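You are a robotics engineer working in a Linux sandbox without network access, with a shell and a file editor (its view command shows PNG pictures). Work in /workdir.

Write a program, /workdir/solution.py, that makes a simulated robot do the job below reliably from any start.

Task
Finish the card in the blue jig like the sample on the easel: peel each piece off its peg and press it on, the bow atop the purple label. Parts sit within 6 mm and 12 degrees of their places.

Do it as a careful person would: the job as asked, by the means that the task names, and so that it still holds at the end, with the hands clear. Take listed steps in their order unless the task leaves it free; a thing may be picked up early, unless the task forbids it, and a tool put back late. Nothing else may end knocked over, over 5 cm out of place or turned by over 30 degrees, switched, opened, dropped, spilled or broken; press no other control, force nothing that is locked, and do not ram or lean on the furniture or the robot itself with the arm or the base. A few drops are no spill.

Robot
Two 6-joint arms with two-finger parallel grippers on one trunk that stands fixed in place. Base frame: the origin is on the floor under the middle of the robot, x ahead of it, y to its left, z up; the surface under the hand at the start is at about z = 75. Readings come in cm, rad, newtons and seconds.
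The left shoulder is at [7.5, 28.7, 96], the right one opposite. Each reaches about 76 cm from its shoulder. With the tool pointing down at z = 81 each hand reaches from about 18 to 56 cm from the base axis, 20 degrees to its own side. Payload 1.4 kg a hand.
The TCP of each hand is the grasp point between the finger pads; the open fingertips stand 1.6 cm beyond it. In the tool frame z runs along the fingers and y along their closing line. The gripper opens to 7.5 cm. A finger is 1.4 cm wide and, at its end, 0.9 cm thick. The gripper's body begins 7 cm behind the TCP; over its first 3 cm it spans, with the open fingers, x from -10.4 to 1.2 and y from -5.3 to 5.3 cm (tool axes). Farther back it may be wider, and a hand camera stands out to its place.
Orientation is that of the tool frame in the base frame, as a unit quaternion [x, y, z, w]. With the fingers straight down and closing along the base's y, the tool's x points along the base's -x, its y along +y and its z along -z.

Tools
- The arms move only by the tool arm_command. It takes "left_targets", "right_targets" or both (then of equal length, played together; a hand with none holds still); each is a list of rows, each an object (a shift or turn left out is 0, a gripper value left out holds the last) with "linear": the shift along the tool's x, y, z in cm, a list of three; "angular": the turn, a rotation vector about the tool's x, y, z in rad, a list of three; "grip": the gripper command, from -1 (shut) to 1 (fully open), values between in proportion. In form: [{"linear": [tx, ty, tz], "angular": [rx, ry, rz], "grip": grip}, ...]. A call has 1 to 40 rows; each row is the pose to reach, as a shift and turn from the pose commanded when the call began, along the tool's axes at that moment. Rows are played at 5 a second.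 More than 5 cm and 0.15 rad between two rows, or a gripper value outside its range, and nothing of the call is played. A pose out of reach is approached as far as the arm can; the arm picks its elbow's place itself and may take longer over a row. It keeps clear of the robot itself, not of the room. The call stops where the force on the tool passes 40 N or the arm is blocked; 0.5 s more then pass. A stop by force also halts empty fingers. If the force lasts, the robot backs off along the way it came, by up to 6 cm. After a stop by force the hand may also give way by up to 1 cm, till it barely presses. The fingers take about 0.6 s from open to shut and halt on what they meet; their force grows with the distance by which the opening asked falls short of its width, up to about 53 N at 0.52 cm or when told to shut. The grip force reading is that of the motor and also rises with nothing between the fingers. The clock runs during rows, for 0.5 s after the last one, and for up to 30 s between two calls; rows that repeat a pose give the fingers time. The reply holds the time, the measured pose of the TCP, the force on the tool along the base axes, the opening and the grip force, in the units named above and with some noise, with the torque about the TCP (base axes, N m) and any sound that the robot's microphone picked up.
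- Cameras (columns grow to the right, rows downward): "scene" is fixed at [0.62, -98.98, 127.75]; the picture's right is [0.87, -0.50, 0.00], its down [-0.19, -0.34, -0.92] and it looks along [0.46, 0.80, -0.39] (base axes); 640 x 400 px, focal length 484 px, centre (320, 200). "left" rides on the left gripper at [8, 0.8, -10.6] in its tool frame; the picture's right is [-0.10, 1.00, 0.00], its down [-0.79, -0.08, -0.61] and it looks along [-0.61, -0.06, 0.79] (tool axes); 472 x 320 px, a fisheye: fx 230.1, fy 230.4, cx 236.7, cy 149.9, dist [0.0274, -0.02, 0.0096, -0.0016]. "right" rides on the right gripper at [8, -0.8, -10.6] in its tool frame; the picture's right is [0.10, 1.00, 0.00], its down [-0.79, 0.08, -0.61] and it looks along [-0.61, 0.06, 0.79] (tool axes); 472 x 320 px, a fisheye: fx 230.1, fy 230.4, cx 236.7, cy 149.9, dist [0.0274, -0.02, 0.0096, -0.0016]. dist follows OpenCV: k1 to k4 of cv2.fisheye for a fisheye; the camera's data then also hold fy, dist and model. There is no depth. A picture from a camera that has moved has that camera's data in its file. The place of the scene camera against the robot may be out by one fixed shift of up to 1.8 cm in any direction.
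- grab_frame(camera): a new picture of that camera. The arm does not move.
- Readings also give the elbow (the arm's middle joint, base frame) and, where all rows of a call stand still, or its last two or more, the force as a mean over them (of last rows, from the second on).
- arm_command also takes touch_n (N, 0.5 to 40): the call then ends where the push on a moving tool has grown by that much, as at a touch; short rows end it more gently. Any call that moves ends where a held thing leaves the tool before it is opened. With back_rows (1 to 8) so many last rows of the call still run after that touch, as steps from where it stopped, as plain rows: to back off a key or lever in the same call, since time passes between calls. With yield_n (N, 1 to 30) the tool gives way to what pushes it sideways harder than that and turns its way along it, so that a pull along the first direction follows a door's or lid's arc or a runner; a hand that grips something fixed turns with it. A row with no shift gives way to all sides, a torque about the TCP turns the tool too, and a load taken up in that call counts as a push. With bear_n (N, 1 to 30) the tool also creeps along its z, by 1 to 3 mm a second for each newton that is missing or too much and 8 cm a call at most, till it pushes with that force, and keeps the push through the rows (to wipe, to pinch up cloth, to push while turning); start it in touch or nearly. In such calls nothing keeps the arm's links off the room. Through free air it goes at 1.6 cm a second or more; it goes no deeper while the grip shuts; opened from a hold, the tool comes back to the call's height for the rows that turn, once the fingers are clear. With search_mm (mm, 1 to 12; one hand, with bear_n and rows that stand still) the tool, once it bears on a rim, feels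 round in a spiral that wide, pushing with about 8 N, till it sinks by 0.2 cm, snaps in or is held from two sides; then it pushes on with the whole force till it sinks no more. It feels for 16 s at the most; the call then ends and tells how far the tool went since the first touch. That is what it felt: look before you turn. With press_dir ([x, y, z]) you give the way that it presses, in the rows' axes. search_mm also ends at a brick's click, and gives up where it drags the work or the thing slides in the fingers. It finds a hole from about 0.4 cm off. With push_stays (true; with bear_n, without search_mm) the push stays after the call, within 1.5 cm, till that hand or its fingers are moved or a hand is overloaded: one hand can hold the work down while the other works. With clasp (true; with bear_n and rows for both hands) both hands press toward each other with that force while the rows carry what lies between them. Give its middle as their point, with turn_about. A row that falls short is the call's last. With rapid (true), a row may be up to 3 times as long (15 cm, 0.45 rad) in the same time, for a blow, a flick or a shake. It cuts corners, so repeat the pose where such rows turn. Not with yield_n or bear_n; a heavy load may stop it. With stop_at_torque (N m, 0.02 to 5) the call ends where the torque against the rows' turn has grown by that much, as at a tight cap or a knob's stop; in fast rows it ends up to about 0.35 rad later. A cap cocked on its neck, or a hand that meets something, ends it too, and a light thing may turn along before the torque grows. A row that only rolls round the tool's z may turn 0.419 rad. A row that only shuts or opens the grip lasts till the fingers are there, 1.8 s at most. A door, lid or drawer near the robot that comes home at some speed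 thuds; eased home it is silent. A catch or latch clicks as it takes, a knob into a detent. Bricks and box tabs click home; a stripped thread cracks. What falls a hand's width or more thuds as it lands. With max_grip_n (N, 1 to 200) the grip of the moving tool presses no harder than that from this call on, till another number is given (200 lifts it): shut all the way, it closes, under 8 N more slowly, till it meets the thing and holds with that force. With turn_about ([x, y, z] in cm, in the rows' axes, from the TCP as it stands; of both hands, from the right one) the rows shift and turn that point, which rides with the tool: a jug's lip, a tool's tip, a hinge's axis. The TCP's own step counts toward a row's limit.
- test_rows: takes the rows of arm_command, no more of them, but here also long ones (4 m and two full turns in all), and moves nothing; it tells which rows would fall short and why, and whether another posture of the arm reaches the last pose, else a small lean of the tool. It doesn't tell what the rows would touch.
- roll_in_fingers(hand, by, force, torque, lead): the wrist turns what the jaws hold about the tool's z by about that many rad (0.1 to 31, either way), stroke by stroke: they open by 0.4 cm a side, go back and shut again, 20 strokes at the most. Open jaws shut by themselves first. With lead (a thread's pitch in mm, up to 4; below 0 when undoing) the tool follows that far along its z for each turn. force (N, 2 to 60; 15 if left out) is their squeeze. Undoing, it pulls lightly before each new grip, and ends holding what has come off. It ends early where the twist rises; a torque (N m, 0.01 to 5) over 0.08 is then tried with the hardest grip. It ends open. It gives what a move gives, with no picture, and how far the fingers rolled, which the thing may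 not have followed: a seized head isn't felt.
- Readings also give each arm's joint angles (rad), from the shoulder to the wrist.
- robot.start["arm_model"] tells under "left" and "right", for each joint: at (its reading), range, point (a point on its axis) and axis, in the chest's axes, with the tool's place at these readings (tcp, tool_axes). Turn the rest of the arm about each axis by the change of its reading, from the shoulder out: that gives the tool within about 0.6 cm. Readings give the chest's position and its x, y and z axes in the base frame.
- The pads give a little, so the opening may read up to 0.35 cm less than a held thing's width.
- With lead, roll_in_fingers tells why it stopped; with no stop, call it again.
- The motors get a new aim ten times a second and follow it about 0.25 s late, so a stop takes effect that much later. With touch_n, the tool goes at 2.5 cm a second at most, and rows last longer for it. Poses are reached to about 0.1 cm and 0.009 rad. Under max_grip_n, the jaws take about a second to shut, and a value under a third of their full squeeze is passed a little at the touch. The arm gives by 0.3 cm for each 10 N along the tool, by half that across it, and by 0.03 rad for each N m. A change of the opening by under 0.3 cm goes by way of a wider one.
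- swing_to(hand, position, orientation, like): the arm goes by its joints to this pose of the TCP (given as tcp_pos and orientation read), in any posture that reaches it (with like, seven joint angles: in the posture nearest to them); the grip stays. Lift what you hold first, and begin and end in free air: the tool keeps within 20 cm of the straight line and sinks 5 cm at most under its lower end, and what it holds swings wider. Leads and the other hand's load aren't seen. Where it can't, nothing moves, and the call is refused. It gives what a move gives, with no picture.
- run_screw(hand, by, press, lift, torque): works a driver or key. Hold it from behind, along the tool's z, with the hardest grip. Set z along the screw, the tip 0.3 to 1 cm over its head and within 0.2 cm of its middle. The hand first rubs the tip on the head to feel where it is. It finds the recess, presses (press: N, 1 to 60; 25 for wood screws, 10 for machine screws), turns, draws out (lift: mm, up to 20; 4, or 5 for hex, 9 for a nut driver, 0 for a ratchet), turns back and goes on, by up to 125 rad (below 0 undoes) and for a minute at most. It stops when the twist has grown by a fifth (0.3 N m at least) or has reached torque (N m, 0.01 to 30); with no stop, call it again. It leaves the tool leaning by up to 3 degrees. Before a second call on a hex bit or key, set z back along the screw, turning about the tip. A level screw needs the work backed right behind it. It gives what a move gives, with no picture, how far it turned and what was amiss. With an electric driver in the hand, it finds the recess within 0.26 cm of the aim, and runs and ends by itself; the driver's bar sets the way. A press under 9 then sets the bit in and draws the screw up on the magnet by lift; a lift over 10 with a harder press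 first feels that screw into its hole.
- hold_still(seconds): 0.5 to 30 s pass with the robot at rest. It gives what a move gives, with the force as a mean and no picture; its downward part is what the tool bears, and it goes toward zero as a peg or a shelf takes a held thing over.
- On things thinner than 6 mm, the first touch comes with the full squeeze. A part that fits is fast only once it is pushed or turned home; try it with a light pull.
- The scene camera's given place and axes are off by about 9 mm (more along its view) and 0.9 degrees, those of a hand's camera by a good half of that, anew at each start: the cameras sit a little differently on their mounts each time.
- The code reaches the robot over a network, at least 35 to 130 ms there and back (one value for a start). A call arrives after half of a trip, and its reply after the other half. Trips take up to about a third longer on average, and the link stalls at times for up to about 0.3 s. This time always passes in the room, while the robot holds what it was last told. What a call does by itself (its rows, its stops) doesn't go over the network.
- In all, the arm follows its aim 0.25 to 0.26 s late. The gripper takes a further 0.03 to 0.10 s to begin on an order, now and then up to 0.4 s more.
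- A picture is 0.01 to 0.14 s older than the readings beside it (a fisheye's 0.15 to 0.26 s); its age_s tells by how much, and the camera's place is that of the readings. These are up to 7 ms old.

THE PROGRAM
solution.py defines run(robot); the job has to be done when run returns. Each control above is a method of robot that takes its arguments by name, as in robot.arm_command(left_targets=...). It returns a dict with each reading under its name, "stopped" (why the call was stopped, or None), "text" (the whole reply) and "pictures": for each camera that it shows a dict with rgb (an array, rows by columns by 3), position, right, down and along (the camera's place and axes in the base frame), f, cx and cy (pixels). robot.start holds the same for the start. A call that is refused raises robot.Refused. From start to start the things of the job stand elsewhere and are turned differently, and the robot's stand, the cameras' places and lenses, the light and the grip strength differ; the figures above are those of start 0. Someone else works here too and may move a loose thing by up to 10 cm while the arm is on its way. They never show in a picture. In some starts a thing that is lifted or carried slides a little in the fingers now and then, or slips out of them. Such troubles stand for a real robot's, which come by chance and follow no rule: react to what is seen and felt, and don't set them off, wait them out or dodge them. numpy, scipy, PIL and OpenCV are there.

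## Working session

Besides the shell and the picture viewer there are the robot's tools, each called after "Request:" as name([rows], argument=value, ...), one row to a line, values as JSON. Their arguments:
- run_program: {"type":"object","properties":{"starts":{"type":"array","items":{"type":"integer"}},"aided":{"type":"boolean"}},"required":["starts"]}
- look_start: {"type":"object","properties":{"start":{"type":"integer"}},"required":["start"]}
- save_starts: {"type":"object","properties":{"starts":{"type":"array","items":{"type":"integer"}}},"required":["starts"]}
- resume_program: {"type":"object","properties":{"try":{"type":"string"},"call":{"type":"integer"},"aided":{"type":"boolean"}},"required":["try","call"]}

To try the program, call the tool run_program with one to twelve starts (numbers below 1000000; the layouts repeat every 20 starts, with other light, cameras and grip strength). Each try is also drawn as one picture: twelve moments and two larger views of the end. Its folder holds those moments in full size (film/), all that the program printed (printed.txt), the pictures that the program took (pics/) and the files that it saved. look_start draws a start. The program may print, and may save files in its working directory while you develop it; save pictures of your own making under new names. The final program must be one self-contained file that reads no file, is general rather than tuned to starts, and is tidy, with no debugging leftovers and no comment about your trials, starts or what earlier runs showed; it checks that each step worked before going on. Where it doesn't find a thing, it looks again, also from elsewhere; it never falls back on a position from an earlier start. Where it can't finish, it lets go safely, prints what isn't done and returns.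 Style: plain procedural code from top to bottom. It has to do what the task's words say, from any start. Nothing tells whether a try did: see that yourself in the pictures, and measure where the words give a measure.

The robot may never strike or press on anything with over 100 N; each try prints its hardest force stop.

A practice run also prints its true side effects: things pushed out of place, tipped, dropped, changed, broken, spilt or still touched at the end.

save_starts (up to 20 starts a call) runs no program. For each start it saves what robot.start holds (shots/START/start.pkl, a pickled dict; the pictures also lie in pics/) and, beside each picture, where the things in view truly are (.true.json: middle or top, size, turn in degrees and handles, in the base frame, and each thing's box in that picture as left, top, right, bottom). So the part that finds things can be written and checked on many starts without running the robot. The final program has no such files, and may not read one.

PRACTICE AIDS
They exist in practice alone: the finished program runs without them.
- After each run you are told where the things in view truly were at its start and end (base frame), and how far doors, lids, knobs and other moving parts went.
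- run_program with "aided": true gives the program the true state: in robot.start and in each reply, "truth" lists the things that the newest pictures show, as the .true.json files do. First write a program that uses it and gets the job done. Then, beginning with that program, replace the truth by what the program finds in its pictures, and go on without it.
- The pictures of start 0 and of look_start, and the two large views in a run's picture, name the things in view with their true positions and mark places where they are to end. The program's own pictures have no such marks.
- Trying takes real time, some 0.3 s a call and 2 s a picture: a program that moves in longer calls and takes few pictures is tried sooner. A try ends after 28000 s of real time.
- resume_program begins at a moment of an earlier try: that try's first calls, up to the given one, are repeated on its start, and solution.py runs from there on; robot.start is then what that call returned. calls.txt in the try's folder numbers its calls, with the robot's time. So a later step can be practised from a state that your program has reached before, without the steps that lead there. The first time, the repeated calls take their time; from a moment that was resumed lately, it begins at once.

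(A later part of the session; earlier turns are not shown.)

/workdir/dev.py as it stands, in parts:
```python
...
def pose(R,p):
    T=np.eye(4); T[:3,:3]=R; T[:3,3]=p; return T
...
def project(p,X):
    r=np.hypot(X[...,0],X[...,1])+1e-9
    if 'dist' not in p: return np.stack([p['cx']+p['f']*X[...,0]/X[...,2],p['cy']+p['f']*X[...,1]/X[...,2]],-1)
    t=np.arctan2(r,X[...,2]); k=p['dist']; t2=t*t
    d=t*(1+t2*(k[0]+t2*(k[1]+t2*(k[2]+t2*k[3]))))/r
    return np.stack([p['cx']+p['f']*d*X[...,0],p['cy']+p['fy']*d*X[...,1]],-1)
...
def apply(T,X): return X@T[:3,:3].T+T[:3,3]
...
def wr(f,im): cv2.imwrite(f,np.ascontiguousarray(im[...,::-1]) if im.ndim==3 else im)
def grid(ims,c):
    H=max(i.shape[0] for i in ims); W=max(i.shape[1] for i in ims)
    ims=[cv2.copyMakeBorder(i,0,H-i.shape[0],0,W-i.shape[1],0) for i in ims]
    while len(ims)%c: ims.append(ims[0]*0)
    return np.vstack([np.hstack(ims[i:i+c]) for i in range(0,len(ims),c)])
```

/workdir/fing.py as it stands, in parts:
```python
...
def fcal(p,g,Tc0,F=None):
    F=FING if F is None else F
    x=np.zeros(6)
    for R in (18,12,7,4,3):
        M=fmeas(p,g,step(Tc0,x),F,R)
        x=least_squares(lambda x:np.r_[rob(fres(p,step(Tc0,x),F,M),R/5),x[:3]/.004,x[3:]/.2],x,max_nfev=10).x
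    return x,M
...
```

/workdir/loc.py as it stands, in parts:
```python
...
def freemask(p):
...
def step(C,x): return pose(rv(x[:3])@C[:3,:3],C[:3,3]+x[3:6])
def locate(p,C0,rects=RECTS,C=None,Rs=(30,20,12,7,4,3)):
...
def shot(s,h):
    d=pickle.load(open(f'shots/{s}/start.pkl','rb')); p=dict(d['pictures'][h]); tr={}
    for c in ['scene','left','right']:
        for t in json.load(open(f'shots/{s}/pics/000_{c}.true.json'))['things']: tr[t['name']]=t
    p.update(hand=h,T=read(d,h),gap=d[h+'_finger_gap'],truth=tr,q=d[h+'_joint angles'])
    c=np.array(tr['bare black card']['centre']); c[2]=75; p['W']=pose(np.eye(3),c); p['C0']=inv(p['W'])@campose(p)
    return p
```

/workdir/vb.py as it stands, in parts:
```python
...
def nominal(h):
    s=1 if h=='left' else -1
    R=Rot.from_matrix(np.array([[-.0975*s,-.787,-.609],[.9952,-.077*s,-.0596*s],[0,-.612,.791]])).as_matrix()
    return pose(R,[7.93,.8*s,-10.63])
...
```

```bash
cd /workdir && cat fing.py && cat vb.py && cat solution.py && cat tr.py && ls runs v shots/0 shots/0/pics
```

```text
from loc import *
FING=np.array([[-3.59,0,-2.9],[-2.09,0,-.5],[-.4,0,1.55],[.6,0,1.6],[.6,.3,1.6],[.88,.61,-1.46],[.92,1.96,-4.8]])
NS=[10,10,6,2,12,12]
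def fpts(F,gap):
    X=[];D=[]
    for sg in(-1,1):
        for i,n in enumerate(NS):
            for t in (np.arange(n)+.5)/n:
                a=F[i]+t*(F[i+1]-F[i]); X.append([a[0],sg*(gap/2+a[1]),a[2]]); d=F[i+1]-F[i]; D.append([sg*d[0],d[1],sg*d[2]])
    return np.array(X),np.array(D)
def fmeas(p,g,Tc,F,R):
    X,D=fpts(F,p['gap']); uv=project(p,apply(inv(Tc),X)); tn=project(p,apply(inv(Tc),X+.01*D))-uv
    nn=np.c_[tn[:,1],-tn[:,0]]; nn/=np.linalg.norm(nn,axis=1)[:,None]
    s=np.arange(-R-3,R+3.1,.5); f=at(g,uv[:,None]+s[None,:,None]*nn[:,None])
    sc=(f[:,8:-4]-f[:,4:-8])*(f[:,:-12]<105)*(f[:,12:]>f[:,:-12]+45)*np.exp(-s[6:-6]**2/(2*R*R))
    k=sc.argmax(1); i=np.arange(len(X)); good=sc[i,k]>10
    w=(f[i[:,None],k[:,None]+np.arange(13)]-f[i,k][:,None])/(f[i,k+12]-f[i,k]+1e-6)[:,None]
    off=s[k]+.5*(12.5-np.clip(w,0,1).sum(1))
    return good,uv+off[:,None]*nn,nn
def fres(p,Tc,F,M): 
    good,uv,nn=M; return ((project(p,apply(inv(Tc),fpts(F,p['gap'])[0]))-uv)*nn).sum(1)[good]
def rob(e,c): return np.sign(e)*np.sqrt(np.log1p((e/c)**2))
def fcal(p,g,Tc0,F=None):
    F=FING if F is None else F
    x=np.zeros(6)
    for R in (18,12,7,4,3):
        M=fmeas(p,g,step(Tc0,x),F,R)
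        x=least_squares(lambda x:np.r_[rob(fres(p,step(Tc0,x),F,M),R/5),x[:3]/.004,x[3:]/.2],x,max_nfev=10).x
    return x,M
def mount(p):
    return inv(p['T'])@campose(p)
from fing import *
import builtins
def say(*a):
    with open('log.txt','a') as f: builtins.print(*a,file=f)
def nominal(h):
    s=1 if h=='left' else -1
    R=Rot.from_matrix(np.array([[-.0975*s,-.787,-.609],[.9952,-.077*s,-.0596*s],[0,-.612,.791]])).as_matrix()
    return pose(R,[7.93,.8*s,-10.63])
class VB(Bot):
    def __init__(s,robot):
        super().__init__(robot); c=np.array(s.truth['bare black card']['centre']); c[2]=75; s.W=pose(np.eye(3),c)
        s.Tc={}; s.dR={}; s.dp={}
        for h in ('left','right'):
            p=dict(robot.start['pictures'][h]); p['gap']=7.5
            x,M=fcal(p,p['rgb'].astype(np.float32).mean(2),nominal(h)); s.Tc[h]=step(nominal(h),x); say(h,'mount',np.round(x,3))
            s.dR[h]=np.eye(3); s.dp[h]=np.zeros(3)
    def true(s,h):
        T=s.T(h); return inv(s.W)@pose(s.dR[h]@T[:3,:3],T[:3,3]+s.dp[h])
    def tip(s,h): return apply(s.true(h),np.array([0,0,1.6]))
    def see(s,h,tag=''):
        p=s.snap(h,tag); C0=s.true(h)@s.Tc[h]; C,M,e=locate(p,C0); p['C']=C; p['Tc']=s.Tc[h]; A=s.W@C@inv(s.Tc[h]); T=s.T(h)
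        s.dR[h]=A[:3,:3]@T[:3,:3].T; s.dp[h]=A[:3,3]-T[:3,3]
        say('see',s.n,tag,len(e),np.round(np.median(abs(e)),2),'dp',np.round(s.dp[h],2),'dR',np.round(np.degrees(Rot.from_matrix(s.dR[h]).as_rotvec()),1),'tip',np.round(s.tip(h),2))
        return p
    def go(s,h,R,tip,**k):
        A=s.W@pose(R,np.array(tip)-R[:,2]*1.6); return s.move(h,pose(s.dR[h].T@A[:3,:3],A[:3,3]-s.dp[h]),**k)
    def st(s,h,tag=''):
        r=s.last; say(tag,r['t'],'tip',np.round(s.tip(h),2),'F',r[h+'_contact_force'],r.get(h+'_mean force',''),'gap',r[h+'_finger_gap'],r[h+'_gripper_force'],r['stopped'] or '',[l for l in r['text'].split('\n') if not l.startswith(('left_','right_','t:','chest','left joints','right joints'))])
    def piece(s,n):
        t=s.truth[n]; return np.array(t['centre'])-s.W[:3,3],t['yaw']
    def pt(s,n):
        t=s.truth[n]; say('   truth',n,np.round(np.array(t['centre'])-s.W[:3,3],2),t['yaw'],t['tilt'])
import sys; sys.path.insert(0,'/workdir')
from vb import *
def run(robot):
    h='left'
    if robot.start['t']>1:
        b=Bot(robot)
        def pt(tag):
            b.snap(h); t=b.truth['banner sticker']; r=b.last
            say(tag,t['centre'],t['yaw'],r['left_tcp_pos'],r.get('left_mean force'),r['left_finger_gap'],r['left_gripper_force'])
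        pt('start')
        b.cmd(left_targets=[{'grip':-1}]*3,max_grip_n=200)
        d=b.T(h)[2,3]-78.0
        b.cmd(left_targets=[{'linear':[0,0,d*k]} for k in (.3,.6,.8,1,1,1)]); b.cmd(left_targets=[{}]*30,bear_n=15); pt('press')
        b.cmd(left_targets=[{'linear':[0,0,-2]}]*3); pt('up')
        b.cmd(left_targets=[{'linear':[0,1.,0],'grip':.5}]*3)
        d=b.T(h)[2,3]-77.55
        b.cmd(left_targets=[{'linear':[0,0,d*k]} for k in (.3,.6,.8,1,1,1)]); pt('down')
        for i in range(16):
            b.cmd(left_targets=[{'linear':[0,.6 if i==0 else .1,0]}]*3); pt(i)
        return
    b=VB(robot); b.move('right',pose(down(0),[28,-30,97])); b.see(h)
    n='moon sticker'; c,_=b.piece(n); R=down(-30)
    b.go(h,R,[c[0],c[1],7]); b.see(h); b.go(h,R,[c[0],c[1],2.2],step=1,hold=2); b.see(h); b.pt(n)
    b.grip(h,-1,max_grip_n=20); b.st(h,'shut'); b.snap(h); b.pt(n)
    for i in range(14): b.cmd(left_targets=[{'linear':[0,0,-.1]}]*3); b.st(h,'lift')
    b.snap(h); b.pt(n); b.save()
import json,sys
for s in range(20):
    T={}
    for c in ['scene','left','right']:
        for t in json.load(open(f'shots/{s}/pics/000_{c}.true.json'))['things']:
            T[t['name']]=t
    print('start',s)
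    for n in ['moon sticker','round label sticker','pumpkin sticker','bat sticker','banner sticker','ribbon bow','bare black card','sample easel','glue stick']:
        t=T.get(n)
        if t: print('   ',n.ljust(22),t['centre'],t['size'],t['yaw'],t['tilt'],t['foot_top_z'])
    print('    others',[n for n in T if 'sticker' not in n])
runs:
002_start9
003_start0
004_start0
004_start18
005_start0
006_start0
007_start0
008_start0
009_start0
010_start0
011_start0
012_start0
013_start9

shots/0:
pics
start.pkl

shots/0/pics:
000_left.json
000_left.png
000_left.true.json
000_right.json
000_right.png
000_right.true.json
000_scene.json
000_scene.png
000_scene.true.json

v:
a.png
b.png
c.png
card.png
m0.png
m1.png
```

View /workdir/start0/pics/000_scene.png

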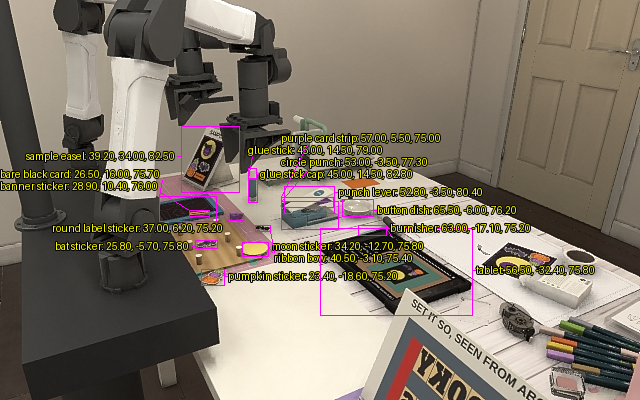

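View /workdir/v/card.png

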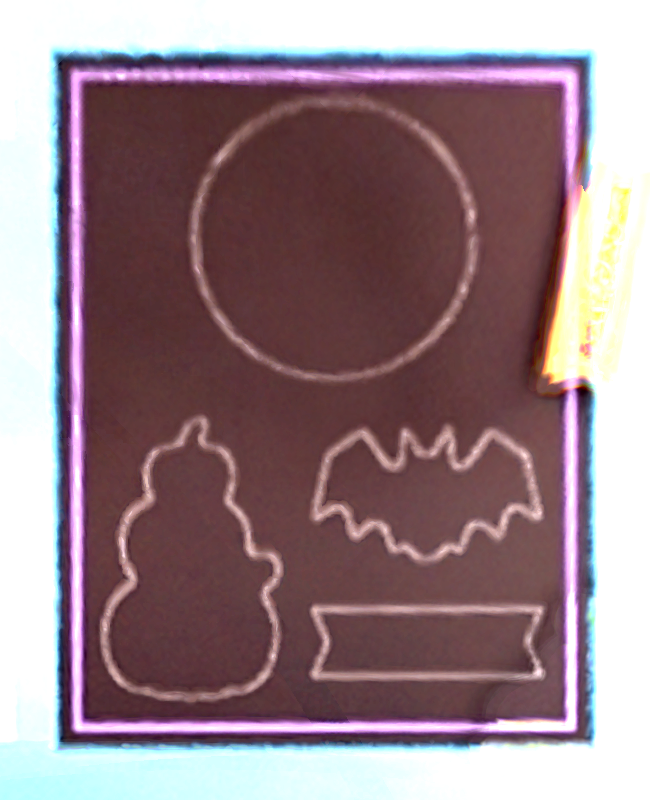

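```bash
cd /workdir && python tr.py | head -70; cat shots/0/pics/000_left.true.json | head -80
```

```text
start 0
    moon sticker           [34.2, -12.7, 75.8] [5.9, 5.9, 0.4] -134.0 0 [75.6, 76.0]
    round label sticker    [37.0, 6.2, 75.2] [3.6, 3.6, 0.4] -177.0 0 [75.0, 75.4]
    pumpkin sticker        [23.4, -18.6, 75.2] [3.8, 5.9, 0.4] -50.0 0 [75.0, 75.4]
    bat sticker            [25.8, -5.7, 75.8] [4.8, 2.8, 0.4] 173.0 0 [75.6, 76.0]
    banner sticker         [28.9, 10.4, 76.0] [5.0, 1.6, 0.4] -11.0 0 [75.8, 76.2]
    ribbon bow             [40.5, -3.1, 75.4] [3.4, 2.0, 0.8] 134.0 0 [75.0, 75.8]
    bare black card        [26.5, 16.0, 75.7] [10.8, 14.0, 0.2] -90.0 0 [75.6, 75.8]
    sample easel           [39.2, 34.0, 82.5] [13.0, 12.2, 14.9] -76.0 0 [75.0, 89.9]
    glue stick             [45.0, 14.5, 79.0] [2.2, 2.2, 8.1] 90.0 0 [75.0, 83.1]
    others ['ribbon bow', 'bare black card', 'glue stick cap', 'punch lever', 'circle punch', 'glue stick', 'sample easel', 'tablet', 'purple card strip', 'burnisher', 'button dish']
start 1
    moon sticker           [24.1, 7.1, 75.9] [5.9, 5.9, 0.4] 30.0 3 [75.6, 76.3]
    round label sticker    [21.0, -0.7, 75.2] [3.6, 3.6, 0.4] -123.0 0 [75.0, 75.4]
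    pumpkin sticker        [33.6, -19.8, 75.2] [3.8, 5.9, 0.4] 93.0 0 [75.0, 75.4]
    bat sticker            [22.1, -8.0, 75.6] [4.8, 2.8, 0.4] 9.0 9 [75.0, 76.2]
    banner sticker         [44.7, -1.6, 75.2] [5.0, 1.6, 0.4] 118.0 0 [75.0, 75.4]
    ribbon bow             [24.7, -18.1, 75.4] [3.4, 2.0, 0.8] 125.0 0 [75.0, 75.8]
    bare black card        [31.5, 16.0, 75.7] [10.8, 14.0, 0.2] -90.0 0 [75.6, 75.8]
    sample easel           [33.3, 32.9, 82.5] [13.0, 12.2, 14.9] -80.0 0 [75.0, 89.9]
    glue stick             [50.0, 14.5, 79.0] [2.2, 2.2, 8.1] 90.0 0 [75.0, 83.1]
    others ['ribbon bow', 'bare black card', 'glue stick cap', 'sample easel', 'glue stick', 'punch lever', 'circle punch', 'tablet', 'burnisher', 'purple card strip', 'button dish']
start 2
    moon sticker           [44.8, 19.1, 76.0] [5.9, 5.9, 0.4] -88.0 0 [75.8, 76.2]
    round label sticker    [27.9, -3.0, 75.7] [3.6, 3.6, 0.4] -57.0 15 [74.8, 76.5]
    pumpkin sticker        [37.4, -1.1, 75.8] [3.8, 5.9, 0.4] 16.0 0 [75.6, 76.0]
    bat sticker            [30.5, 16.1, 75.7] [4.8, 2.8, 0.4] -144.0 15 [74.8, 76.5]
    banner sticker         [28.0, -9.6, 75.2] [5.0, 1.6, 0.4] -170.0 0 [75.0, 75.4]
    ribbon bow             [29.7, 10.5, 76.0] [3.4, 2.0, 0.8] 22.0 0 [75.6, 76.4]
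    bare black card        [36.5, 26.0, 75.7] [10.8, 14.0, 0.2] -90.0 0 [75.6, 75.8]
    sample easel           [42.4, 41.5, 82.5] [13.0, 12.2, 14.9] -91.0 0 [75.0, 89.9]
    glue stick             [55.0, 24.5, 79.0] [2.2, 2.2, 8.1] 90.0 0 [75.0, 83.1]
    others ['ribbon bow', 'bare black card', 'glue stick cap', 'sample easel', 'glue stick', 'punch lever', 'circle punch', 'purple card strip']
start 3
    moon sticker           [40.6, -5.9, 75.6] [5.9, 5.9, 0.4] -56.0 9 [74.8, 76.5]
    round label sticker    [24.4, 11.3, 76.0] [3.6, 3.6, 0.4] 75.0 0 [75.8, 76.2]
    pumpkin sticker        [24.1, -17.7, 75.6] [3.8, 5.9, 0.4] -131.0 13 [74.7, 76.4]
    bat sticker            [37.4, 8.5, 75.9] [4.8, 2.8, 0.4] 73.0 16 [74.9, 76.8]
    banner sticker         [30.9, -3.8, 75.8] [5.0, 1.6, 0.4] 137.0 0 [75.6, 76.0]
    ribbon bow             [28.6, 5.3, 76.0] [3.4, 2.0, 0.8] -42.0 0 [75.6, 76.4]
    bare black card        [31.5, 16.0, 75.7] [10.8, 14.0, 0.2] -90.0 0 [75.6, 75.8]
    sample easel           [30.8, 34.3, 82.5] [13.0, 12.2, 14.9] -71.0 0 [75.0, 89.9]
    glue stick             [50.0, 14.5, 79.0] [2.2, 2.2, 8.1] 90.0 0 [75.0, 83.1]
    others ['ribbon bow', 'bare black card', 'glue stick cap', 'glue stick', 'sample easel', 'punch lever', 'circle punch', 'purple card strip', 'tablet']
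start 4
    moon sticker           [37.4, 6.5, 75.9] [5.9, 5.9, 0.4] 126.0 2 [75.6, 76.3]
    round label sticker    [23.3, -19.9, 75.2] [3.6, 3.6, 0.4] -171.0 0 [75.0, 75.4]
    pumpkin sticker        [40.9, -13.3, 75.6] [3.8, 5.9, 0.4] 159.0 9 [74.9, 76.3]
    bat sticker            [38.8, -0.7, 75.8] [4.8, 2.8, 0.4] 179.0 0 [75.6, 76.0]
    banner sticker         [22.5, 1.1, 75.5] [5.0, 1.6, 0.4] -102.0 15 [75.0, 76.1]
    ribbon bow             [25.7, -10.4, 76.0] [3.4, 2.0, 0.8] 62.0 0 [75.6, 76.4]
    bare black card        [31.5, 16.0, 75.7] [10.8, 14.0, 0.2] -90.0 0 [75.6, 75.8]
    sample easel           [32.4, 36.1, 82.5] [13.0, 12.2, 14.9] -97.0 0 [75.0, 89.9]
    glue stick             [50.0, 14.5, 79.0] [2.2, 2.2, 8.1] 90.0 0 [75.0, 83.1]
    others ['ribbon bow', 'bare black card', 'glue stick cap', 'punch lever', 'circle punch', 'glue stick', 'sample easel', 'purple card strip', 'tablet', 'burnisher', 'button dish']
start 5
    moon sticker           [52.3, -9.3, 75.5] [5.9, 5.9, 0.4] 25.0 6 [74.9, 76.1]
    round label sticker    [42.3, -13.5, 75.8] [3.6, 3.6, 0.4] -176.0 0 [75.6, 76.0]
    pumpkin sticker        [54.7, -23.3, 75.2] [3.8, 5.9, 0.4] 123.0 0 [75.0, 75.4]
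    bat sticker            [32.0, -21.6, 75.5] [4.8, 2.8, 0.4] -97.0 12 [74.8, 76.1]
    banner sticker         [41.8, 1.5, 76.0] [5.0, 1.6, 0.4] -34.0 1 [75.8, 76.3]
    ribbon bow             [44.3, -26.2, 76.0] [3.4, 2.0, 0.8] 74.0 0 [75.6, 76.4]
    bare black card        [41.5, 6.0, 75.7] [10.8, 14.0, 0.2] -90.0 0 [75.6, 75.8]
    sample easel           [51.3, 23.9, 82.5] [13.0, 12.2, 14.9] -124.0 0 [75.0, 89.9]
    glue stick             [60.0, 4.5, 79.0] [2.2, 2.2, 8.1] 90.0 0 [75.0, 83.1]
    others ['ribbon bow', 'bare black card', 'sample easel', 'glue stick cap', 'punch lever', 'circle punch', 'glue stick']
start 6
    moon sticker           [45.1, -6.4, 75.2] [5.9, 5.9, 0.4] 82.0 0 [75.0, 75.4]
    round label sticker    [43.4, -25.0, 75.2] [3.6, 3.6, 0.4] 114.0 0 [75.0, 75.4]
    pumpkin sticker        [27.9, -28.1, 75.6] [3.8, 5.9, 0.4] -13.0 8 [75.0, 76.2]
{"time_s": 0.0, "things": [{"name": "moon sticker", "centre": [34.2, -12.7, 75.8], "size": [5.9, 5.9, 0.4], "yaw": -134.0, "tilt": 0, "foot_top_z": [75.6, 76.0], "box": [130, 90, 159, 119]}, {"name": "round label sticker", "centre": [37.0, 6.2, 75.2], "size": [3.6, 3.6, 0.4], "yaw": -177.0, "tilt": 0, "foot_top_z": [75.0, 75.4], "box": [233, 97, 252, 114]}, {"name": "pumpkin sticker", "centre": [23.4, -18.6, 75.2], "size": [3.8, 5.9, 0.4], "yaw": -50.0, "tilt": 0, "foot_top_z": [75.0, 75.4], "box": [87, 41, 118, 72]}, {"name": "bat sticker", "centre": [25.8, -5.7, 75.8], "size": [4.8, 2.8, 0.4], "yaw": 173.0, "tilt": 0, "foot_top_z": [75.6, 76.0], "box": [155, 43, 175, 71]}, {"name": "banner sticker", "centre": [28.9, 10.4, 76.0], "size": [5.0, 1.6, 0.4], "yaw": -11.0, "tilt": 0, "foot_top_z": [75.8, 76.2], "box": [256, 49, 270, 78]}, {"name": "ribbon bow", "centre": [40.5, -3.1, 75.4], "size": [3.4, 2.0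, 0.8], "yaw": 134.0, "tilt": 0, "foot_top_z": [75.0, 75.8], "box": [190, 117, 205, 131]}, {"name": "bare black card", "centre": [26.5, 16.0, 75.7], "size": [10.8, 14.0, 0.2], "yaw": -90.0, "tilt": 0, "foot_top_z": [75.6, 75.8], "box": [259, -1, 339, 91]}, {"name": "glue stick cap", "centre": [45.0, 14.5, 82.8], "size": [2.2, 2.2, 2.4], "yaw": 90.0, "tilt": 0, "foot_top_z": [81.6, 84.0], "box": [285, 154, 297, 171]}, {"name": "punch lever", "centre": [52.8, -3.5, 80.4], "moves": "turns", "axis": [0.0, 1.0, 0.0], "pivot": [47.8, -3.5, 79.0], "now": -0.0, "shut_open": [0.0, 17.0], "box": [189, 160, 219, 209]}, {"name": "circle punch", "centre": [53.0, -3.5, 77.3], "size": [6.6, 13.0, 4.6], "yaw": 90.0, "tilt": 0, "foot_top_z": [75.0, 79.6], "box": [185, 147, 227, 191]}, {"name": "glue stick", "centre": [45.0, 14.5, 79.0], "size": [2.2, 2.2, 8.1], "yaw": 90.0, "tilt": 0, "foot_top_z": [75.0, 83.1], "box": [282, 132, 296, 158]}, {"name": "sample easel", "centre": [39.2, 34.0, 82.5], "size": [13.0, 12.2, 14.9], "yaw": -76.0, "tilt": 0, "foot_top_z": [75.0, 89.9], "box": [346, 67, 440, 186]}, {"name": "tablet", "centre": [56.5, -32.4, 75.8], "size": [27.3, 18.4, 1.6], "yaw": 90.0, "tilt": 0, "foot_top_z": [75.0, 76.6], "box": [66, 154, 146, 197]}, {"name": "purple card strip", "centre": [57.0, 5.5, 75.0], "size": [4.8, 14.0, 0.0], "yaw": 93.0, "tilt": 0, "foot_top_z": [75.0, 75.0], "box": [233, 156, 261, 198]}, {"name": "burnisher", "centre": [63.0, -17.1, 75.2], "size": [3.6, 8.9, 0.5], "yaw": 90.0, "tilt": 0, "foot_top_z": [75.0, 75.5]}, {"name": "button dish", "centre": [65.5, -6.0, 76.2], "size": [8.0, 7.8, 2.4], "yaw": 90.0, "tilt": 0, "foot_top_z": [75.0, 77.4], "box": [193, 201, 223, 217]}]}Traceback (most recent call last):
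  File "/workdir/tr.py", line 10, in <module>
    if t: print('   ',n.ljust(22),t['centre'],t['size'],t['yaw'],t['tilt'],t['foot_top_z'])
          ~~~~~^^^^^^^^^^^^^^^^^^^^^^^^^^^^^^^^^^^^^^^^^^^^^^^^^^^^^^^^^^^^^^^^^^^^^^^^^^^^
BrokenPipeError: [Errno 32] Broken pipe
```

```bash
cd /workdir && cat > /tmp/a.py <<'E'
import sys; sys.path.insert(0,'/workdir')
from dev import *
A=pickle.load(open('all.pkl','rb'))
print(len(A)); print([ (i,p['hand'],p['tag']) for i,p in enumerate(A)])
wr('v/a.png',grid([A[i]['rgb'] for i in (0,3,6,9,12,15,18,21,24)],3))
E
python /tmp/a.py; python - <<'E'
import pickle
d=pickle.load(open('/workdir/shots/0/start.pkl','rb'))
print(d.keys()); print(d['arm_model']); print(d['text'])
E
```

```text
58
[(0, 'left', ''), (1, 'left', ''), (2, 'left', ''), (3, 'left', ''), (4, 'left', ''), (5, 'left', ''), (6, 'left', ''), (7, 'left', ''), (8, 'left', ''), (9, 'left', ''), (10, 'left', ''), (11, 'left', ''), (12, 'left', ''), (13, 'left', ''), (14, 'left', ''), (15, 'left', ''), (16, 'left', ''), (17, 'right', ''), (18, 'right', ''), (19, 'right', ''), (20, 'right', ''), (21, 'right', ''), (22, 'right', ''), (23, 'right', ''), (24, 'right', ''), (25, 'right', ''), (26, 'right', ''), (27, 'right', ''), (28, 'right', ''), (29, 'left', ''), (30, 'left', ''), (31, 'left', ''), (32, 'left', ''), (33, 'left', ''), (34, 'left', ''), (35, 'left', ''), (36, 'left', ''), (37, 'left', ''), (38, 'left', ''), (39, 'left', ''), (40, 'left', ''), (41, 'left', ''), (42, 'left', ''), (43, 'left', ''), (44, 'left', ''), (45, 'left', ''), (46, 'right', ''), (47, 'right', ''), (48, 'right', ''), (49, 'right', ''), (50, 'right', ''), (51, 'right', ''), (52, 'right', ''), (53, 'right', ''), (54, 'right', ''), (55, 'right', ''), (56, 'right', ''), (57, 'right', '')]
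dict_keys(['stopped', 'text', 't', 'left_tcp_pos', 'left_orientation', 'left_contact_force', 'left_ft_torque', 'left_finger_gap', 'left_gripper_force', 'left_joint angles', 'left_elbow', 'right_tcp_pos', 'right_orientation', 'right_contact_force', 'right_ft_torque', 'right_finger_gap', 'right_gripper_force', 'right_joint angles', 'right_elbow', 'chest position', 'chest axes', 'pictures'])Traceback (most recent call last):
  File "<stdin>", line 3, in <module>
KeyError: 'arm_model'
```

View /workdir/v/a.png

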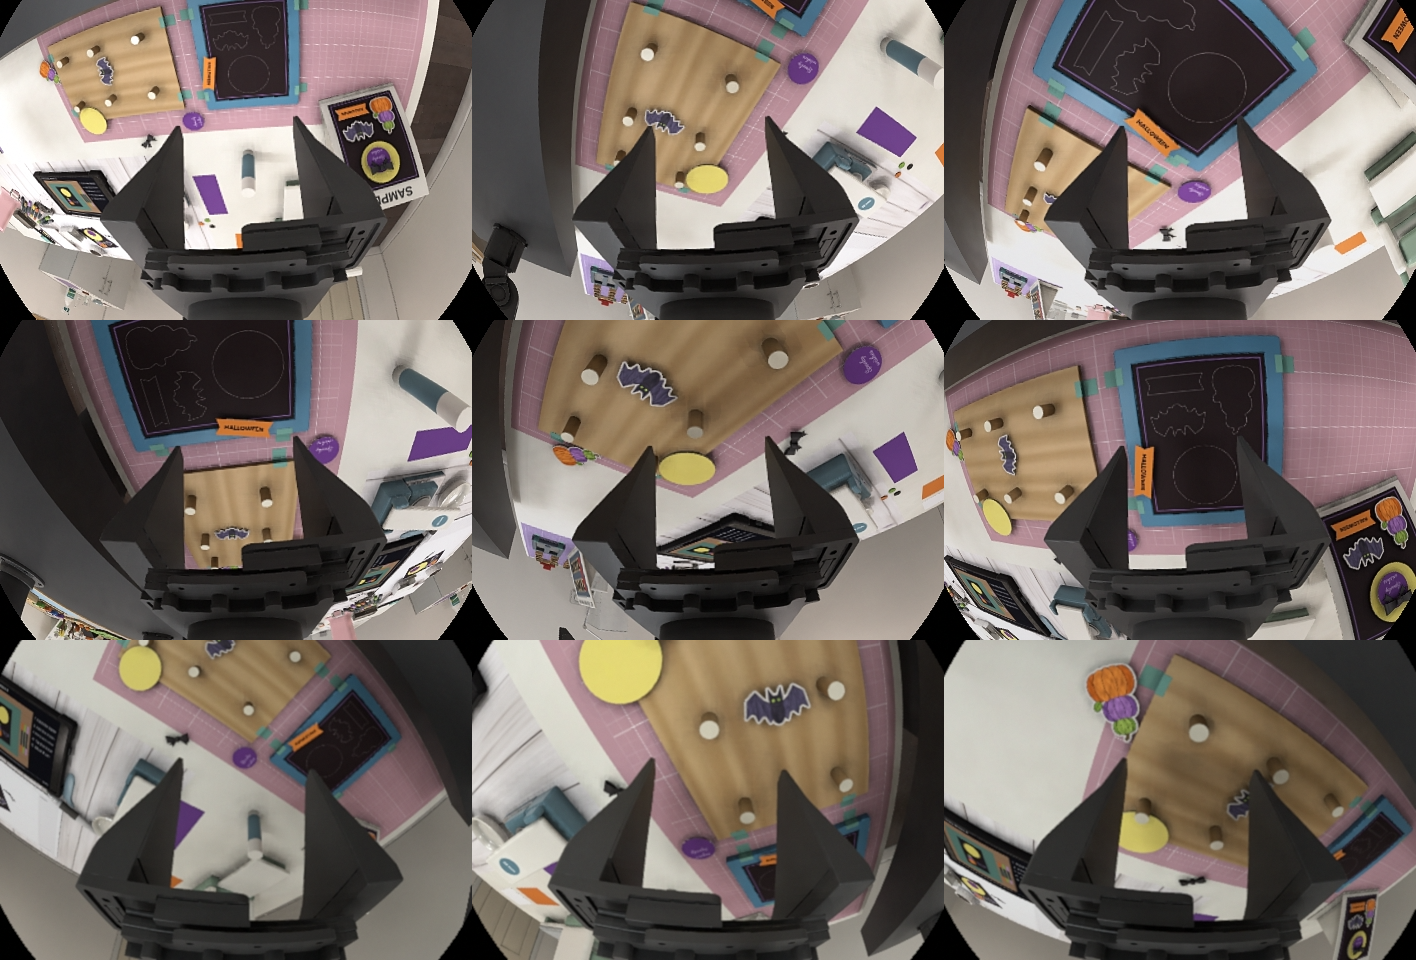

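```bash
cd /workdir && cat > /tmp/a.py <<'E'
import sys; sys.path.insert(0,'/workdir')
from vb import *
st,log=pickle.load(open('runs/004_start0/log.pkl','rb'))
np.set_printoptions(precision=3,suppress=True,linewidth=160)
for h in ('left','right'):
    m=st['arm_model'][h]
    for k in m: print(h,k,np.array(m[k]).round(3).tolist())
A=pickle.load(open('all.pkl','rb'))
print(A[0].keys())
for p in A[:6]:
    T=fk(st['arm_model'][p['hand']],p['q']); D=inv(T)@p['T']; print(D[:3,3],np.degrees(Rot.from_matrix(D[:3,:3]).as_rotvec()))
print(st['text'][:1500])
E
python /tmp/a.py; cat runs/011_start0/log.txt | head -30
```

```text
left at [0.719, 0.206, 0.0, 1.442, 1.501, 1.569, 0.716]
left range [[-2.583, 3.019], [-1.536, 2.059], [0.0, 0.0], [0.035, 3.054], [-1.536, 1.536], [0.035, 3.107], [-2.059, 2.059]]
left point [[6.0, 30.0, -4.09], [7.5, 28.68, 0.0], [7.5, 28.68, 0.0], [11.56, 25.13, 25.84], [30.28, 8.74, 29.96], [33.22, 6.17, 22.53], [30.22, 8.78, 19.03]]
left axis [[0.0, 0.0, -1.0], [0.659, 0.752, 0.0], [0.0, 0.0, 0.0], [0.659, 0.752, 0.0], [0.659, 0.752, 0.0], [0.752, -0.659, -0.007], [0.006, -0.003, 1.0]]Traceback (most recent call last):
  File "/tmp/a.py", line 7, in <module>
    for k in m: print(h,k,np.array(m[k]).round(3).tolist())
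                          ~~~~~~~~~~~~~~~~~~~~^^^
numpy._core._exceptions._UFuncOutputCastingError: Cannot cast ufunc 'multiply' output from dtype('float64') to dtype('bool') with casting rule 'same_kind'
cat: runs/011_start0/log.txt: No such file or directory
```

```bash
cd /workdir && cat > /tmp/a.py <<'E'
import sys; sys.path.insert(0,'/workdir')
from vb import *
st,log=pickle.load(open('runs/004_start0/log.pkl','rb'))
np.set_printoptions(precision=3,suppress=True,linewidth=160)
for h in ('left','right'):
    m=st['arm_model'][h]
    for k in m: print(h,k,m[k])
A=pickle.load(open('all.pkl','rb'))
print(A[0].keys())
for p in A[:6]:
    T=fk(st['arm_model'][p['hand']],p['q']); D=inv(T)@p['T']; print(D[:3,3],np.degrees(Rot.from_matrix(D[:3,:3]).as_rotvec()))
print(st['text'][:1500])
E
python /tmp/a.py; ls runs/011_start0 runs/013_start9; head -20 runs/013_start9/log.txt
```

```text
left at [0.71908, 0.2056, 0.0, 1.44164, 1.50098, 1.5687, 0.71628]
left range [[-2.58309, 3.01942], [-1.53589, 2.05949], [0.0, 0.0], [0.03491, 3.05433], [-1.53589, 1.53589], [0.03491, 3.10669], [-2.05949, 2.05949]]
left point [[6.0, 30.0, -4.09], [7.5, 28.68, 0.0], [7.5, 28.68, 0.0], [11.56, 25.13, 25.84], [30.28, 8.74, 29.96], [33.22, 6.17, 22.53], [30.22, 8.78, 19.03]]
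left axis [[0.0, 0.0, -1.0], [0.6587, 0.7524, 0.0], [0.0, 0.0, 0.0], [0.6587, 0.7524, 0.0], [0.6587, 0.7524, 0.0], [0.7523, -0.6587, -0.0066], [0.0063, -0.0027, 1.0]]
left slides [False, False, False, False, False, False, False]
left tcp [25.74, 8.83, 5.95]
left tool_axes [[-1.0, 0.0029, 0.0063], [0.0029, 1.0, 0.0027], [-0.0063, 0.0027, -1.0]]
right at [0.53686, 0.26669, 0.0, 1.57254, 1.29783, 1.56591, 0.53634]
right range [[-2.58309, 3.01942], [-1.53589, 2.05949], [0.0, 0.0], [0.03491, 3.05433], [-1.53589, 1.53589], [0.03491, 3.10669], [-2.05949, 2.05949]]
right point [[6.0, -30.0, -4.09], [7.72, -28.98, 0.0], [7.72, -28.98, 0.0], [13.7, -25.42, 25.47], [35.36, -12.52, 24.76], [38.79, -10.49, 17.37], [35.4, -12.49, 13.83]]
right axis [[0.0, 0.0, 1.0], [-0.5114, 0.8594, 0.0], [0.0, 0.0, 0.0], [-0.5114, 0.8594, 0.0], [-0.5114, 0.8594, 0.0], [-0.8593, -0.5114, -0.0046], [0.0014, 0.0065, -1.0]]
right slides [False, False, False, False, False, False, False]
right tcp [31.02, -12.4, 0.72]
right tool_axes [[-1.0, -0.0004, -0.0014], [-0.0004, 1.0, 0.0065], [0.0014, 0.0065, -1.0]]
dict_keys(['position', 'right', 'down', 'along', 'f', 'cx', 'cy', 'fy', 'dist', 'model', 'age_s', 'rgb', 'hand', 'tag', 'call', 'truth', 'T', 'q', 'gap', 'C0', 'C', 'M', 'e'])
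[-0.029 -0.063 -0.035] [ 0.003 -0.068 -0.121]
[-0.013 -0.008  0.082] [-0.146 -0.029 -0.008]
[-0.085 -0.143 -0.022] [-0.126 -0.09  -0.166]
[-0.036 -0.034 -0.038] [-0.007  0.043 -0.121]
[ 0.081 -0.04   0.017] [ 0.028 -0.014  0.165]
[-0.127 -0.127 -0.016] [ 0.09   0.    -0.006]
t: 0.0
left_tcp_pos: [25.71, 8.81, 101.88]
left_orientation: [0.002, 1.0, 0.001, -0.003]
left_contact_force: [-1.0, 0.1, 0.5]
left_ft_torque: [-0.02, 0.01, -0.04]
left_finger_gap: 7.5
left_gripper_force: 0.1
left_joint angles: [0.719, 0.206, 0.0, 1.442, 1.501, 1.569, 0.716]
left_elbow: [11.5, 25.2, 121.7]
right_tcp_pos: [31.04, -12.36, 96.79]
right_orientation: [0.0, 1.0, 0.005, 0.001]
right_contact_force: [0.4, -0.3, 0.3]
right_ft_torque: [0.0, 0.01, 0.03]
right_finger_gap: 7.5
right_gripper_force: 0.0
right_joint angles: [0.538, 0.267, 0.0, 1.573, 1.299, 1.566, 0.536]
right_elbow: [13.7, -25.6, 121.27]
chest position: [0.02, -0.0, 96.0]
chest axes: [[1.0, 0.0, 0.0], [0.0, 1.0, 0.0], [0.0, 0.0, 1.0]]
runs/011_start0:
calls.txt
film
film.png
pics
printed.txt
solution.py

runs/013_start9:
calls.txt
film
film.png
log.pkl
log.txt
pics
printed.txt
solution.py
left mount [-0.012 -0.001  0.007  0.049 -0.03  -0.553]
right mount [ 0.003  0.001 -0.004  0.383  0.255 -0.465]
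see 2  353 0.17 dp [ 0.16 -0.71 -0.46] dR [-0.8 -3.5 -1.8] tip [ 0.82 -3.02 19.78]
see 4  224 0.19 dp [-0.01 -0.69 -0.54] dR [-1.3 -3.3 -1.8] tip [  4.15 -14.25   6.84]
see 6  181 0.17 dp [ 0.16 -0.62 -0.53] dR [-1.3 -3.3 -1.8] tip [  4.   -14.27   2.32]
   truth moon sticker [  4.  -14.3   2.8] -90.0 0
shut 9.8 tip [  4.1  -14.3    2.18] F [-3.3, 4.1, 0.2] [-3.89, 4.41, 0.44] gap 5.73 18.4  []
   truth moon sticker [  4.1 -14.4   2.9] -90.0 0
lift 11.1 tip [  4.02 -14.33   2.15] F [2.7, -2.4, -0.2] [3.99, -3.69, -0.65] gap 5.73 18.3  []
lift 12.3 tip [  3.97 -14.3    2.35] F [3.3, -4.2, -1.1] [5.04, -4.36, -1.77] gap 5.73 18.7  []
lift 13.5 tip [  3.96 -14.33   2.32] F [2.1, -1.2, -1.6] [2.01, -1.42, -1.74] gap 5.73 18.9  []
lift 14.7 tip [  3.96 -14.34   2.33] F [2.2, -1.8, -1.7] [1.95, -1.84, -0.94] gap 5.73 18.1  []
lift 15.9 tip [  4.   -14.34   2.47] F [4.3, -3.3, -0.4] [4.78, -4.32, -1.29] gap 5.73 18.1  []
lift 17.1 tip [  3.79 -14.32   2.71] F [0.9, 0.2, -1.6] [0.91, -0.25, -2.33] gap 5.73 19.0  []
lift 18.3 tip [  3.87 -14.32   2.75] F [1.9, -2.1, -1.0] [2.68, -2.13, -1.53] gap 5.73 19.2  []
lift 19.6 tip [  3.88 -14.3    2.79] F [-0.1, -0.2, -2.3] [0.15, 0.01, -1.34] gap 5.73 18.5  []
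lift 20.8 tip [  3.84 -14.29   2.85] F [1.3, -0.5, -2.1] [0.44, -0.25, -1.78] gap 5.73 18.8  []
lift 22.0 tip [  4.   -14.43   3.15] F [-1.7, 1.0, -0.5] [-1.08, 1.21, -0.89] gap 5.73 19.2  []
lift 23.9 tip [  3.93 -14.27   3.26] F [8.5, -8.6, -1.5] [-0.48, 0.78, -1.07] gap 5.73 18.9  []
lift 25.1 tip [  3.97 -14.38   3.38] F [0.6, 0.5, -1.0] [-0.47, 0.65, -1.22] gap 5.73 18.7  []
```

```bash
cd /workdir && cat > /tmp/a.py <<'E'
import sys; sys.path.insert(0,'/workdir')
from vb import *
np.set_printoptions(precision=2,suppress=True,linewidth=160)
st,log=pickle.load(open('runs/004_start0/log.pkl','rb'))
A=pickle.load(open('all.pkl','rb'))
def jac(m,q):
    T=fk(m,q); J=[]
    for i in (0,1,3,4,5,6):
        d=np.array(q,float); d[i]+=1e-5; U=fk(m,d)
        J.append(np.r_[Rot.from_matrix(U[:3,:3]@T[:3,:3].T).as_rotvec(),U[:3,3]-T[:3,3]]/1e-5)
    return np.array(J).T,T
for a,b in ((0,17),(17,29),(29,46),(46,58)):
    P=[p for i,p in enumerate(A[a:b]) if a+i!=42]; h=P[0]['hand']; m=st['arm_model'][h]
    g=np.max([p['rgb'].astype(np.float32).mean(2) for p in P],0)
    x,M=fcal(dict(P[0],gap=7.5),g,nominal(h)); Tc=step(nominal(h),x)
    Y=[];H=[]
    for p in P:
        c=np.array(p['truth']['bare black card']['centre']); c[2]=75
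        U=pose(np.eye(3),c)@p['C']@inv(Tc); J,T=jac(m,p['q'])
        Y.append(np.r_[Rot.from_matrix(U[:3,:3]@T[:3,:3].T).as_rotvec(),U[:3,3]-T[:3,3]])
        R=T[:3,:3]; Z=np.zeros((3,3))
        H.append(np.c_[J*.03,np.block([[R*.01,Z],[Z,R*.2]]),np.r_[Z,np.eye(3)*.5]])
    Y=np.array(Y);H=np.array(H); w=np.array([.005]*3+[.15]*3)
    def fit(idx):
        B=(H[idx]/w[None,:,None]).reshape(-1,H.shape[2]); y=(Y[idx]/w).ravel()
        return np.linalg.solve(B.T@B+np.eye(B.shape[1]),B.T@y)
    z=fit(np.arange(len(P))); print(h,'offs deg',np.degrees(z[:6]*.03),'tool',np.degrees(z[6:9]*.01),z[9:12]*.2,'base',z[12:]*.5)
    sc=np.array([57.3]*3+[1]*3)
    print(' raw rms',np.sqrt((Y**2).mean(0))*sc,'std',Y.std(0)*sc)
    E=np.array([Y[i]-H[i]@fit(np.arange(i)) for i in range(1,len(P))])*sc
    print(' seq rms',np.sqrt((E**2).mean(0)),'max',abs(E).max(0))
    E=(Y-H@z)*sc
    print(' fit rms',np.sqrt((E**2).mean(0)),'max',abs(E).max(0))
E
python /tmp/a.py
```

```text
left offs deg [-0.57 -0.07  0.25 -4.08 -0.37 -1.21] tool [0.31 0.35 0.21] [ 0.01 -0.13 -0.26] base [-1.67  0.17 -0.22]
 raw rms [2.8  2.58 0.86 0.44 0.71 0.35] std [0.22 0.56 0.28 0.21 0.18 0.25]
 seq rms [0.48 0.29 0.23 0.13 0.16 0.17] max [1.04 0.65 0.68 0.25 0.3  0.4 ]
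 fit rms [0.33 0.24 0.22 0.12 0.1  0.11] max [0.71 0.59 0.68 0.31 0.22 0.21]
right offs deg [ 0.01  0.34  0.2   0.73  0.99 -1.75] tool [-0.31 -0.02 -0.2 ] [-0.14  0.   -0.11] base [ 0.27  0.2  -0.23]
 raw rms [1.56 0.26 1.9  0.33 0.44 0.4 ] std [0.46 0.25 0.17 0.11 0.19 0.11]
 seq rms [0.36 0.34 0.13 0.13 0.17 0.09] max [0.68 0.59 0.23 0.23 0.26 0.14]
 fit rms [0.27 0.27 0.11 0.09 0.12 0.07] max [0.43 0.54 0.18 0.18 0.22 0.12]
left offs deg [-0.28  0.22 -0.89 -3.54 -0.85  0.88] tool [ 0.43  0.05 -0.06] [ 0.01 -0.06 -0.26] base [-1.91  0.37 -0.44]
 raw rms [3.1  3.14 1.26 0.46 0.75 0.36] std [0.3  0.76 0.34 0.28 0.2  0.29]
 seq rms [0.38 0.42 0.22 0.16 0.14 0.15] max [0.88 1.18 0.46 0.38 0.32 0.38]
 fit rms [0.28 0.34 0.19 0.1  0.09 0.09] max [0.67 1.02 0.45 0.25 0.24 0.19]
right offs deg [ 0.18  0.42  0.01  1.27  2.15 -0.22] tool [ 0.02 -0.04 -0.04] [-0.19  0.02 -0.18] base [ 0.41  0.32 -0.22]
 raw rms [2.76 0.39 0.43 0.41 0.42 0.35] std [0.29 0.37 0.34 0.15 0.18 0.13]
 seq rms [0.4  0.4  0.18 0.12 0.2  0.13] max [0.71 1.04 0.42 0.2  0.33 0.2 ]
 fit rms [0.31 0.34 0.15 0.09 0.14 0.1 ] max [0.46 0.97 0.35 0.16 0.24 0.19]
```

```bash
cd /workdir && cat > /tmp/a.py <<'E'
import sys; sys.path.insert(0,'/workdir')
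from vb import *
np.set_printoptions(precision=2,suppress=True,linewidth=200)
N=['moon sticker','round label sticker','pumpkin sticker','bat sticker','banner sticker','ribbon bow']
for s in range(20):
    p=shot(s,'left'); tr=p['truth']; c=np.array(tr['bare black card']['centre'])
    o=''
    for n in N+['sample easel']:
        t=tr.get(n)
        if t: d=np.array(t['centre'])-c; o+=' %s(%.0f,%.0f,%.1f|%d)'%(n.split()[-2][:3] if n!='ribbon bow' else 'bow',-d[1],d[0],t['centre'][2]-75,t['tilt'])
    print(s,c[:2],o)
reg=dict(card=(-6,6,-4,4,.8),jig=(-8,8,5.7,6.5,.8),mat=(-10,10,7.5,9,0),wood=(-7,7,-30,-11,.6),white=(14,17,-20,-5,0))
for s in range(0,20,2):
  for h in ('left','right'):
    p=shot(s,h); C,M,e=locate(p,p['C0']); fr=freemask(p); o=''
    for k,(a,b,c,d,z) in reg.items():
        x,y=np.meshgrid(np.linspace(a,b,20),np.linspace(c,d,20)); uv=project(p,apply(inv(C),np.stack([x,y,0*x+z],-1)))
        ok=at(fr,uv)>0
        o+=' %s %s'%(k,np.median(at(p['rgb'],uv)[ok],0).astype(int) if ok.sum()>30 else '-')
    print(s,h[0],o)
E
python /tmp/a.py
```

```text
0 [26.5 16. ]  moo(29,8,0.8|0) lab(10,10,0.2|0) pum(35,-3,0.2|0) bat(22,-1,0.8|0) ban(6,2,1.0|0) bow(19,14,0.4|0) sam(-18,13,7.5|0)
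1 [31.5 16. ]  moo(9,-7,0.9|3) lab(17,-10,0.2|0) pum(36,2,0.2|0) bat(24,-9,0.6|9) ban(18,13,0.2|0) bow(34,-7,0.4|0) sam(-17,2,7.5|0)
2 [36.5 26. ]  moo(7,8,1.0|0) lab(29,-9,0.7|15) pum(27,1,0.8|0) bat(10,-6,0.7|15) ban(36,-8,0.2|0) bow(16,-7,1.0|0) sam(-16,6,7.5|0)
3 [31.5 16. ]  moo(22,9,0.6|9) lab(5,-7,1.0|0) pum(34,-7,0.6|13) bat(8,6,0.9|16) ban(20,-1,0.8|0) bow(11,-3,1.0|0) sam(-18,-1,7.5|0)
4 [31.5 16. ]  moo(10,6,0.9|2) lab(36,-8,0.2|0) pum(29,9,0.6|9) bat(17,7,0.8|0) ban(15,-9,0.5|15) bow(26,-6,1.0|0) sam(-20,1,7.5|0)
5 [41.5  6. ]  moo(15,11,0.5|6) lab(20,1,0.8|0) pum(29,13,0.2|0) bat(28,-10,0.5|12) ban(4,0,1.0|1) bow(32,3,1.0|0) sam(-18,10,7.5|0)
6 [31.5  6. ]  moo(12,14,0.2|0) lab(31,12,0.2|0) pum(34,-4,0.6|8) bat(8,-10,0.7|12) ban(12,4,0.8|0) bow(22,-1,1.0|0) sam(-19,-3,7.5|0)
7 [31.5 21. ]  moo(7,4,1.0|15) lab(31,10,0.2|0) pum(23,10,0.6|7) bat(17,-1,0.8|0) ban(9,-7,0.5|22) bow(15,-10,0.4|0) sam(-16,1,7.5|0)
8 [46.5 21. ]  moo(33,-2,0.7|10) lab(22,-9,0.6|14) pum(33,10,0.5|10) bat(8,2,0.9|3) ban(18,13,0.2|0) bow(15,2,1.0|0) sam(-19,-1,7.5|0)
9 [31.5 11. ]  moo(14,4,2.8|0) lab(14,11,0.2|0) pum(35,12,0.2|0) bat(32,-7,0.8|0) ban(26,-7,0.8|0) bow(22,11,0.4|0) sam(-17,11,7.5|0)
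10 [31.5 16. ]  moo(6,7,1.0|0) lab(13,-10,0.2|0) pum(30,-1,0.8|0) bat(36,7,0.2|0) ban(17,11,0.2|0) bow(24,9,0.8|17) sam(-17,9,7.5|0)
11 [46.5 16. ]  moo(10,1,0.9|2) lab(30,0,0.8|0) pum(34,10,0.2|0) bat(25,12,0.2|0) ban(26,-10,0.2|0) bow(21,-0,1.0|0) sam(-20,7,7.5|0)
12 [41.5 16. ]  moo(14,-8,0.7|10) lab(13,11,0.2|0) pum(36,-0,0.2|0) bat(20,11,0.2|0) ban(7,-3,0.8|24) bow(20,-1,1.0|0) sam(-17,10,7.5|0)
13 [36.5 11. ]  moo(9,-3,0.9|3) lab(33,5,0.6|14) pum(28,13,0.2|0) bat(6,10,0.8|15) ban(34,-9,0.2|0) bow(16,10,0.4|0) sam(-17,8,7.5|0)
14 [31.5 11. ]  moo(10,12,0.2|0) lab(11,-4,0.8|0) pum(26,-9,0.6|11) bat(28,10,0.2|0) ban(18,-5,0.8|0) bow(16,3,1.0|0) sam(-15,9,7.5|0)
15 [46.5 16. ]  moo(30,12,0.2|0) lab(22,12,0.2|0) pum(36,1,0.2|0) bat(9,-9,0.2|0) ban(33,-9,0.5|11) bow(22,-10,0.4|0) sam(-16,5,7.5|0)
16 [46.5 16. ]  moo(24,14,0.2|0) lab(11,-4,0.8|0) pum(5,7,1.0|0) bat(36,-8,0.2|0) ban(32,7,0.8|0) bow(23,-11,0.4|0) sam(-20,-2,7.5|0)
17 [26.5 11. ]  moo(23,12,0.2|0) lab(28,-9,0.6|12) pum(8,-2,0.6|14) bat(14,12,0.2|0) ban(35,10,0.2|0) bow(17,-10,0.4|0) sam(-15,-2,7.5|0)
18 [36.5 16. ]  moo(30,12,0.2|0) lab(33,-8,0.6|13) pum(6,-6,1.0|0) bat(11,10,0.2|0) ban(35,1,0.2|0) bow(24,-10,0.4|0) sam(-17,2,7.5|0)
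19 [26.5 11. ]  moo(5,-3,1.0|1) lab(34,-9,0.2|0) pum(28,13,0.2|0) bat(23,-10,0.6|9) ban(22,8,0.7|25) bow(7,9,1.0|31) sam(-16,10,7.5|0)
0 l  card [42 32 34] jig [ 83 127 151] mat [173 137 144] wood [194 161 120] white [216 210 199]
0 r  card [28 20 21] jig [ 59  88 106] mat [119 100 106] wood [146 120  85] white [166 164 153]
2 l  card [36 30 32] jig [ 67 111 139] mat [127 106 114] wood [175 150 118] white [200 201 196]
2 r  card [44 38 42] jig - mat [157 141 157] wood [197 168 130] white [235 237 238]
4 l  card [51 40 42] jig [101 154 182] mat [206 163 170] wood [230 191 141] white [255 255 254]
4 r  card [36 27 28] jig [ 77 112 134] mat [157 126 132] wood [173 142  99] white [224 220 206]
6 l  card [50 37 37] jig [100 146 169] mat [198 150 153] wood [212 168 119] white [255 253 239]
6 r  card [35 25 25] jig [ 78 109 130] mat [150 124 131] wood [158 125  86] white -
8 l  card [54 43 45] jig [102 156 187] mat [212 168 180] wood [221 187 142] white [249 250 246]
8 r  card [56 46 49] jig [116 130 153] mat [138 150 172] wood [221 185 140] white [250 248 250]
10 l  card [43 33 34] jig [ 86 131 157] mat [179 141 148] wood [189 156 115] white [235 233 225]
10 r  card [33 25 27] jig [ 73 109 134] mat [149 121 132] wood [166 137  98] white [219 218 212]
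12 l  card [67 53 53] jig [124 186 216] mat [254 207 213] wood [253 222 163] white [255 255 255]
12 r  card [53 39 39] jig [110 152 172] mat [212 172 175] wood [234 190 129] white [255 255 250]
14 l  card [40 32 34] jig [ 76 121 149] mat [157 123 135] wood [183 151 115] white [210 206 199]
14 r  card [31 24 27] jig [ 67 103 131] mat [115 113 130] wood [151 124  94] white [182 182 180]
16 l  card [74 60 62] jig [137 207 242] mat [254 224 236] wood [255 255 210] white [255 255 255]
16 r  card [51 37 38] jig [104 144 166] mat [204 164 170] wood [230 187 135] white [254 246 236]
18 l  card [58 44 43] jig [110 159 181] mat [216 164 166] wood [232 187 131] white [255 255 255]
18 r  card [44 33 33] jig [ 92 128 148] mat [167 136 144] wood [189 153 106] white -
```

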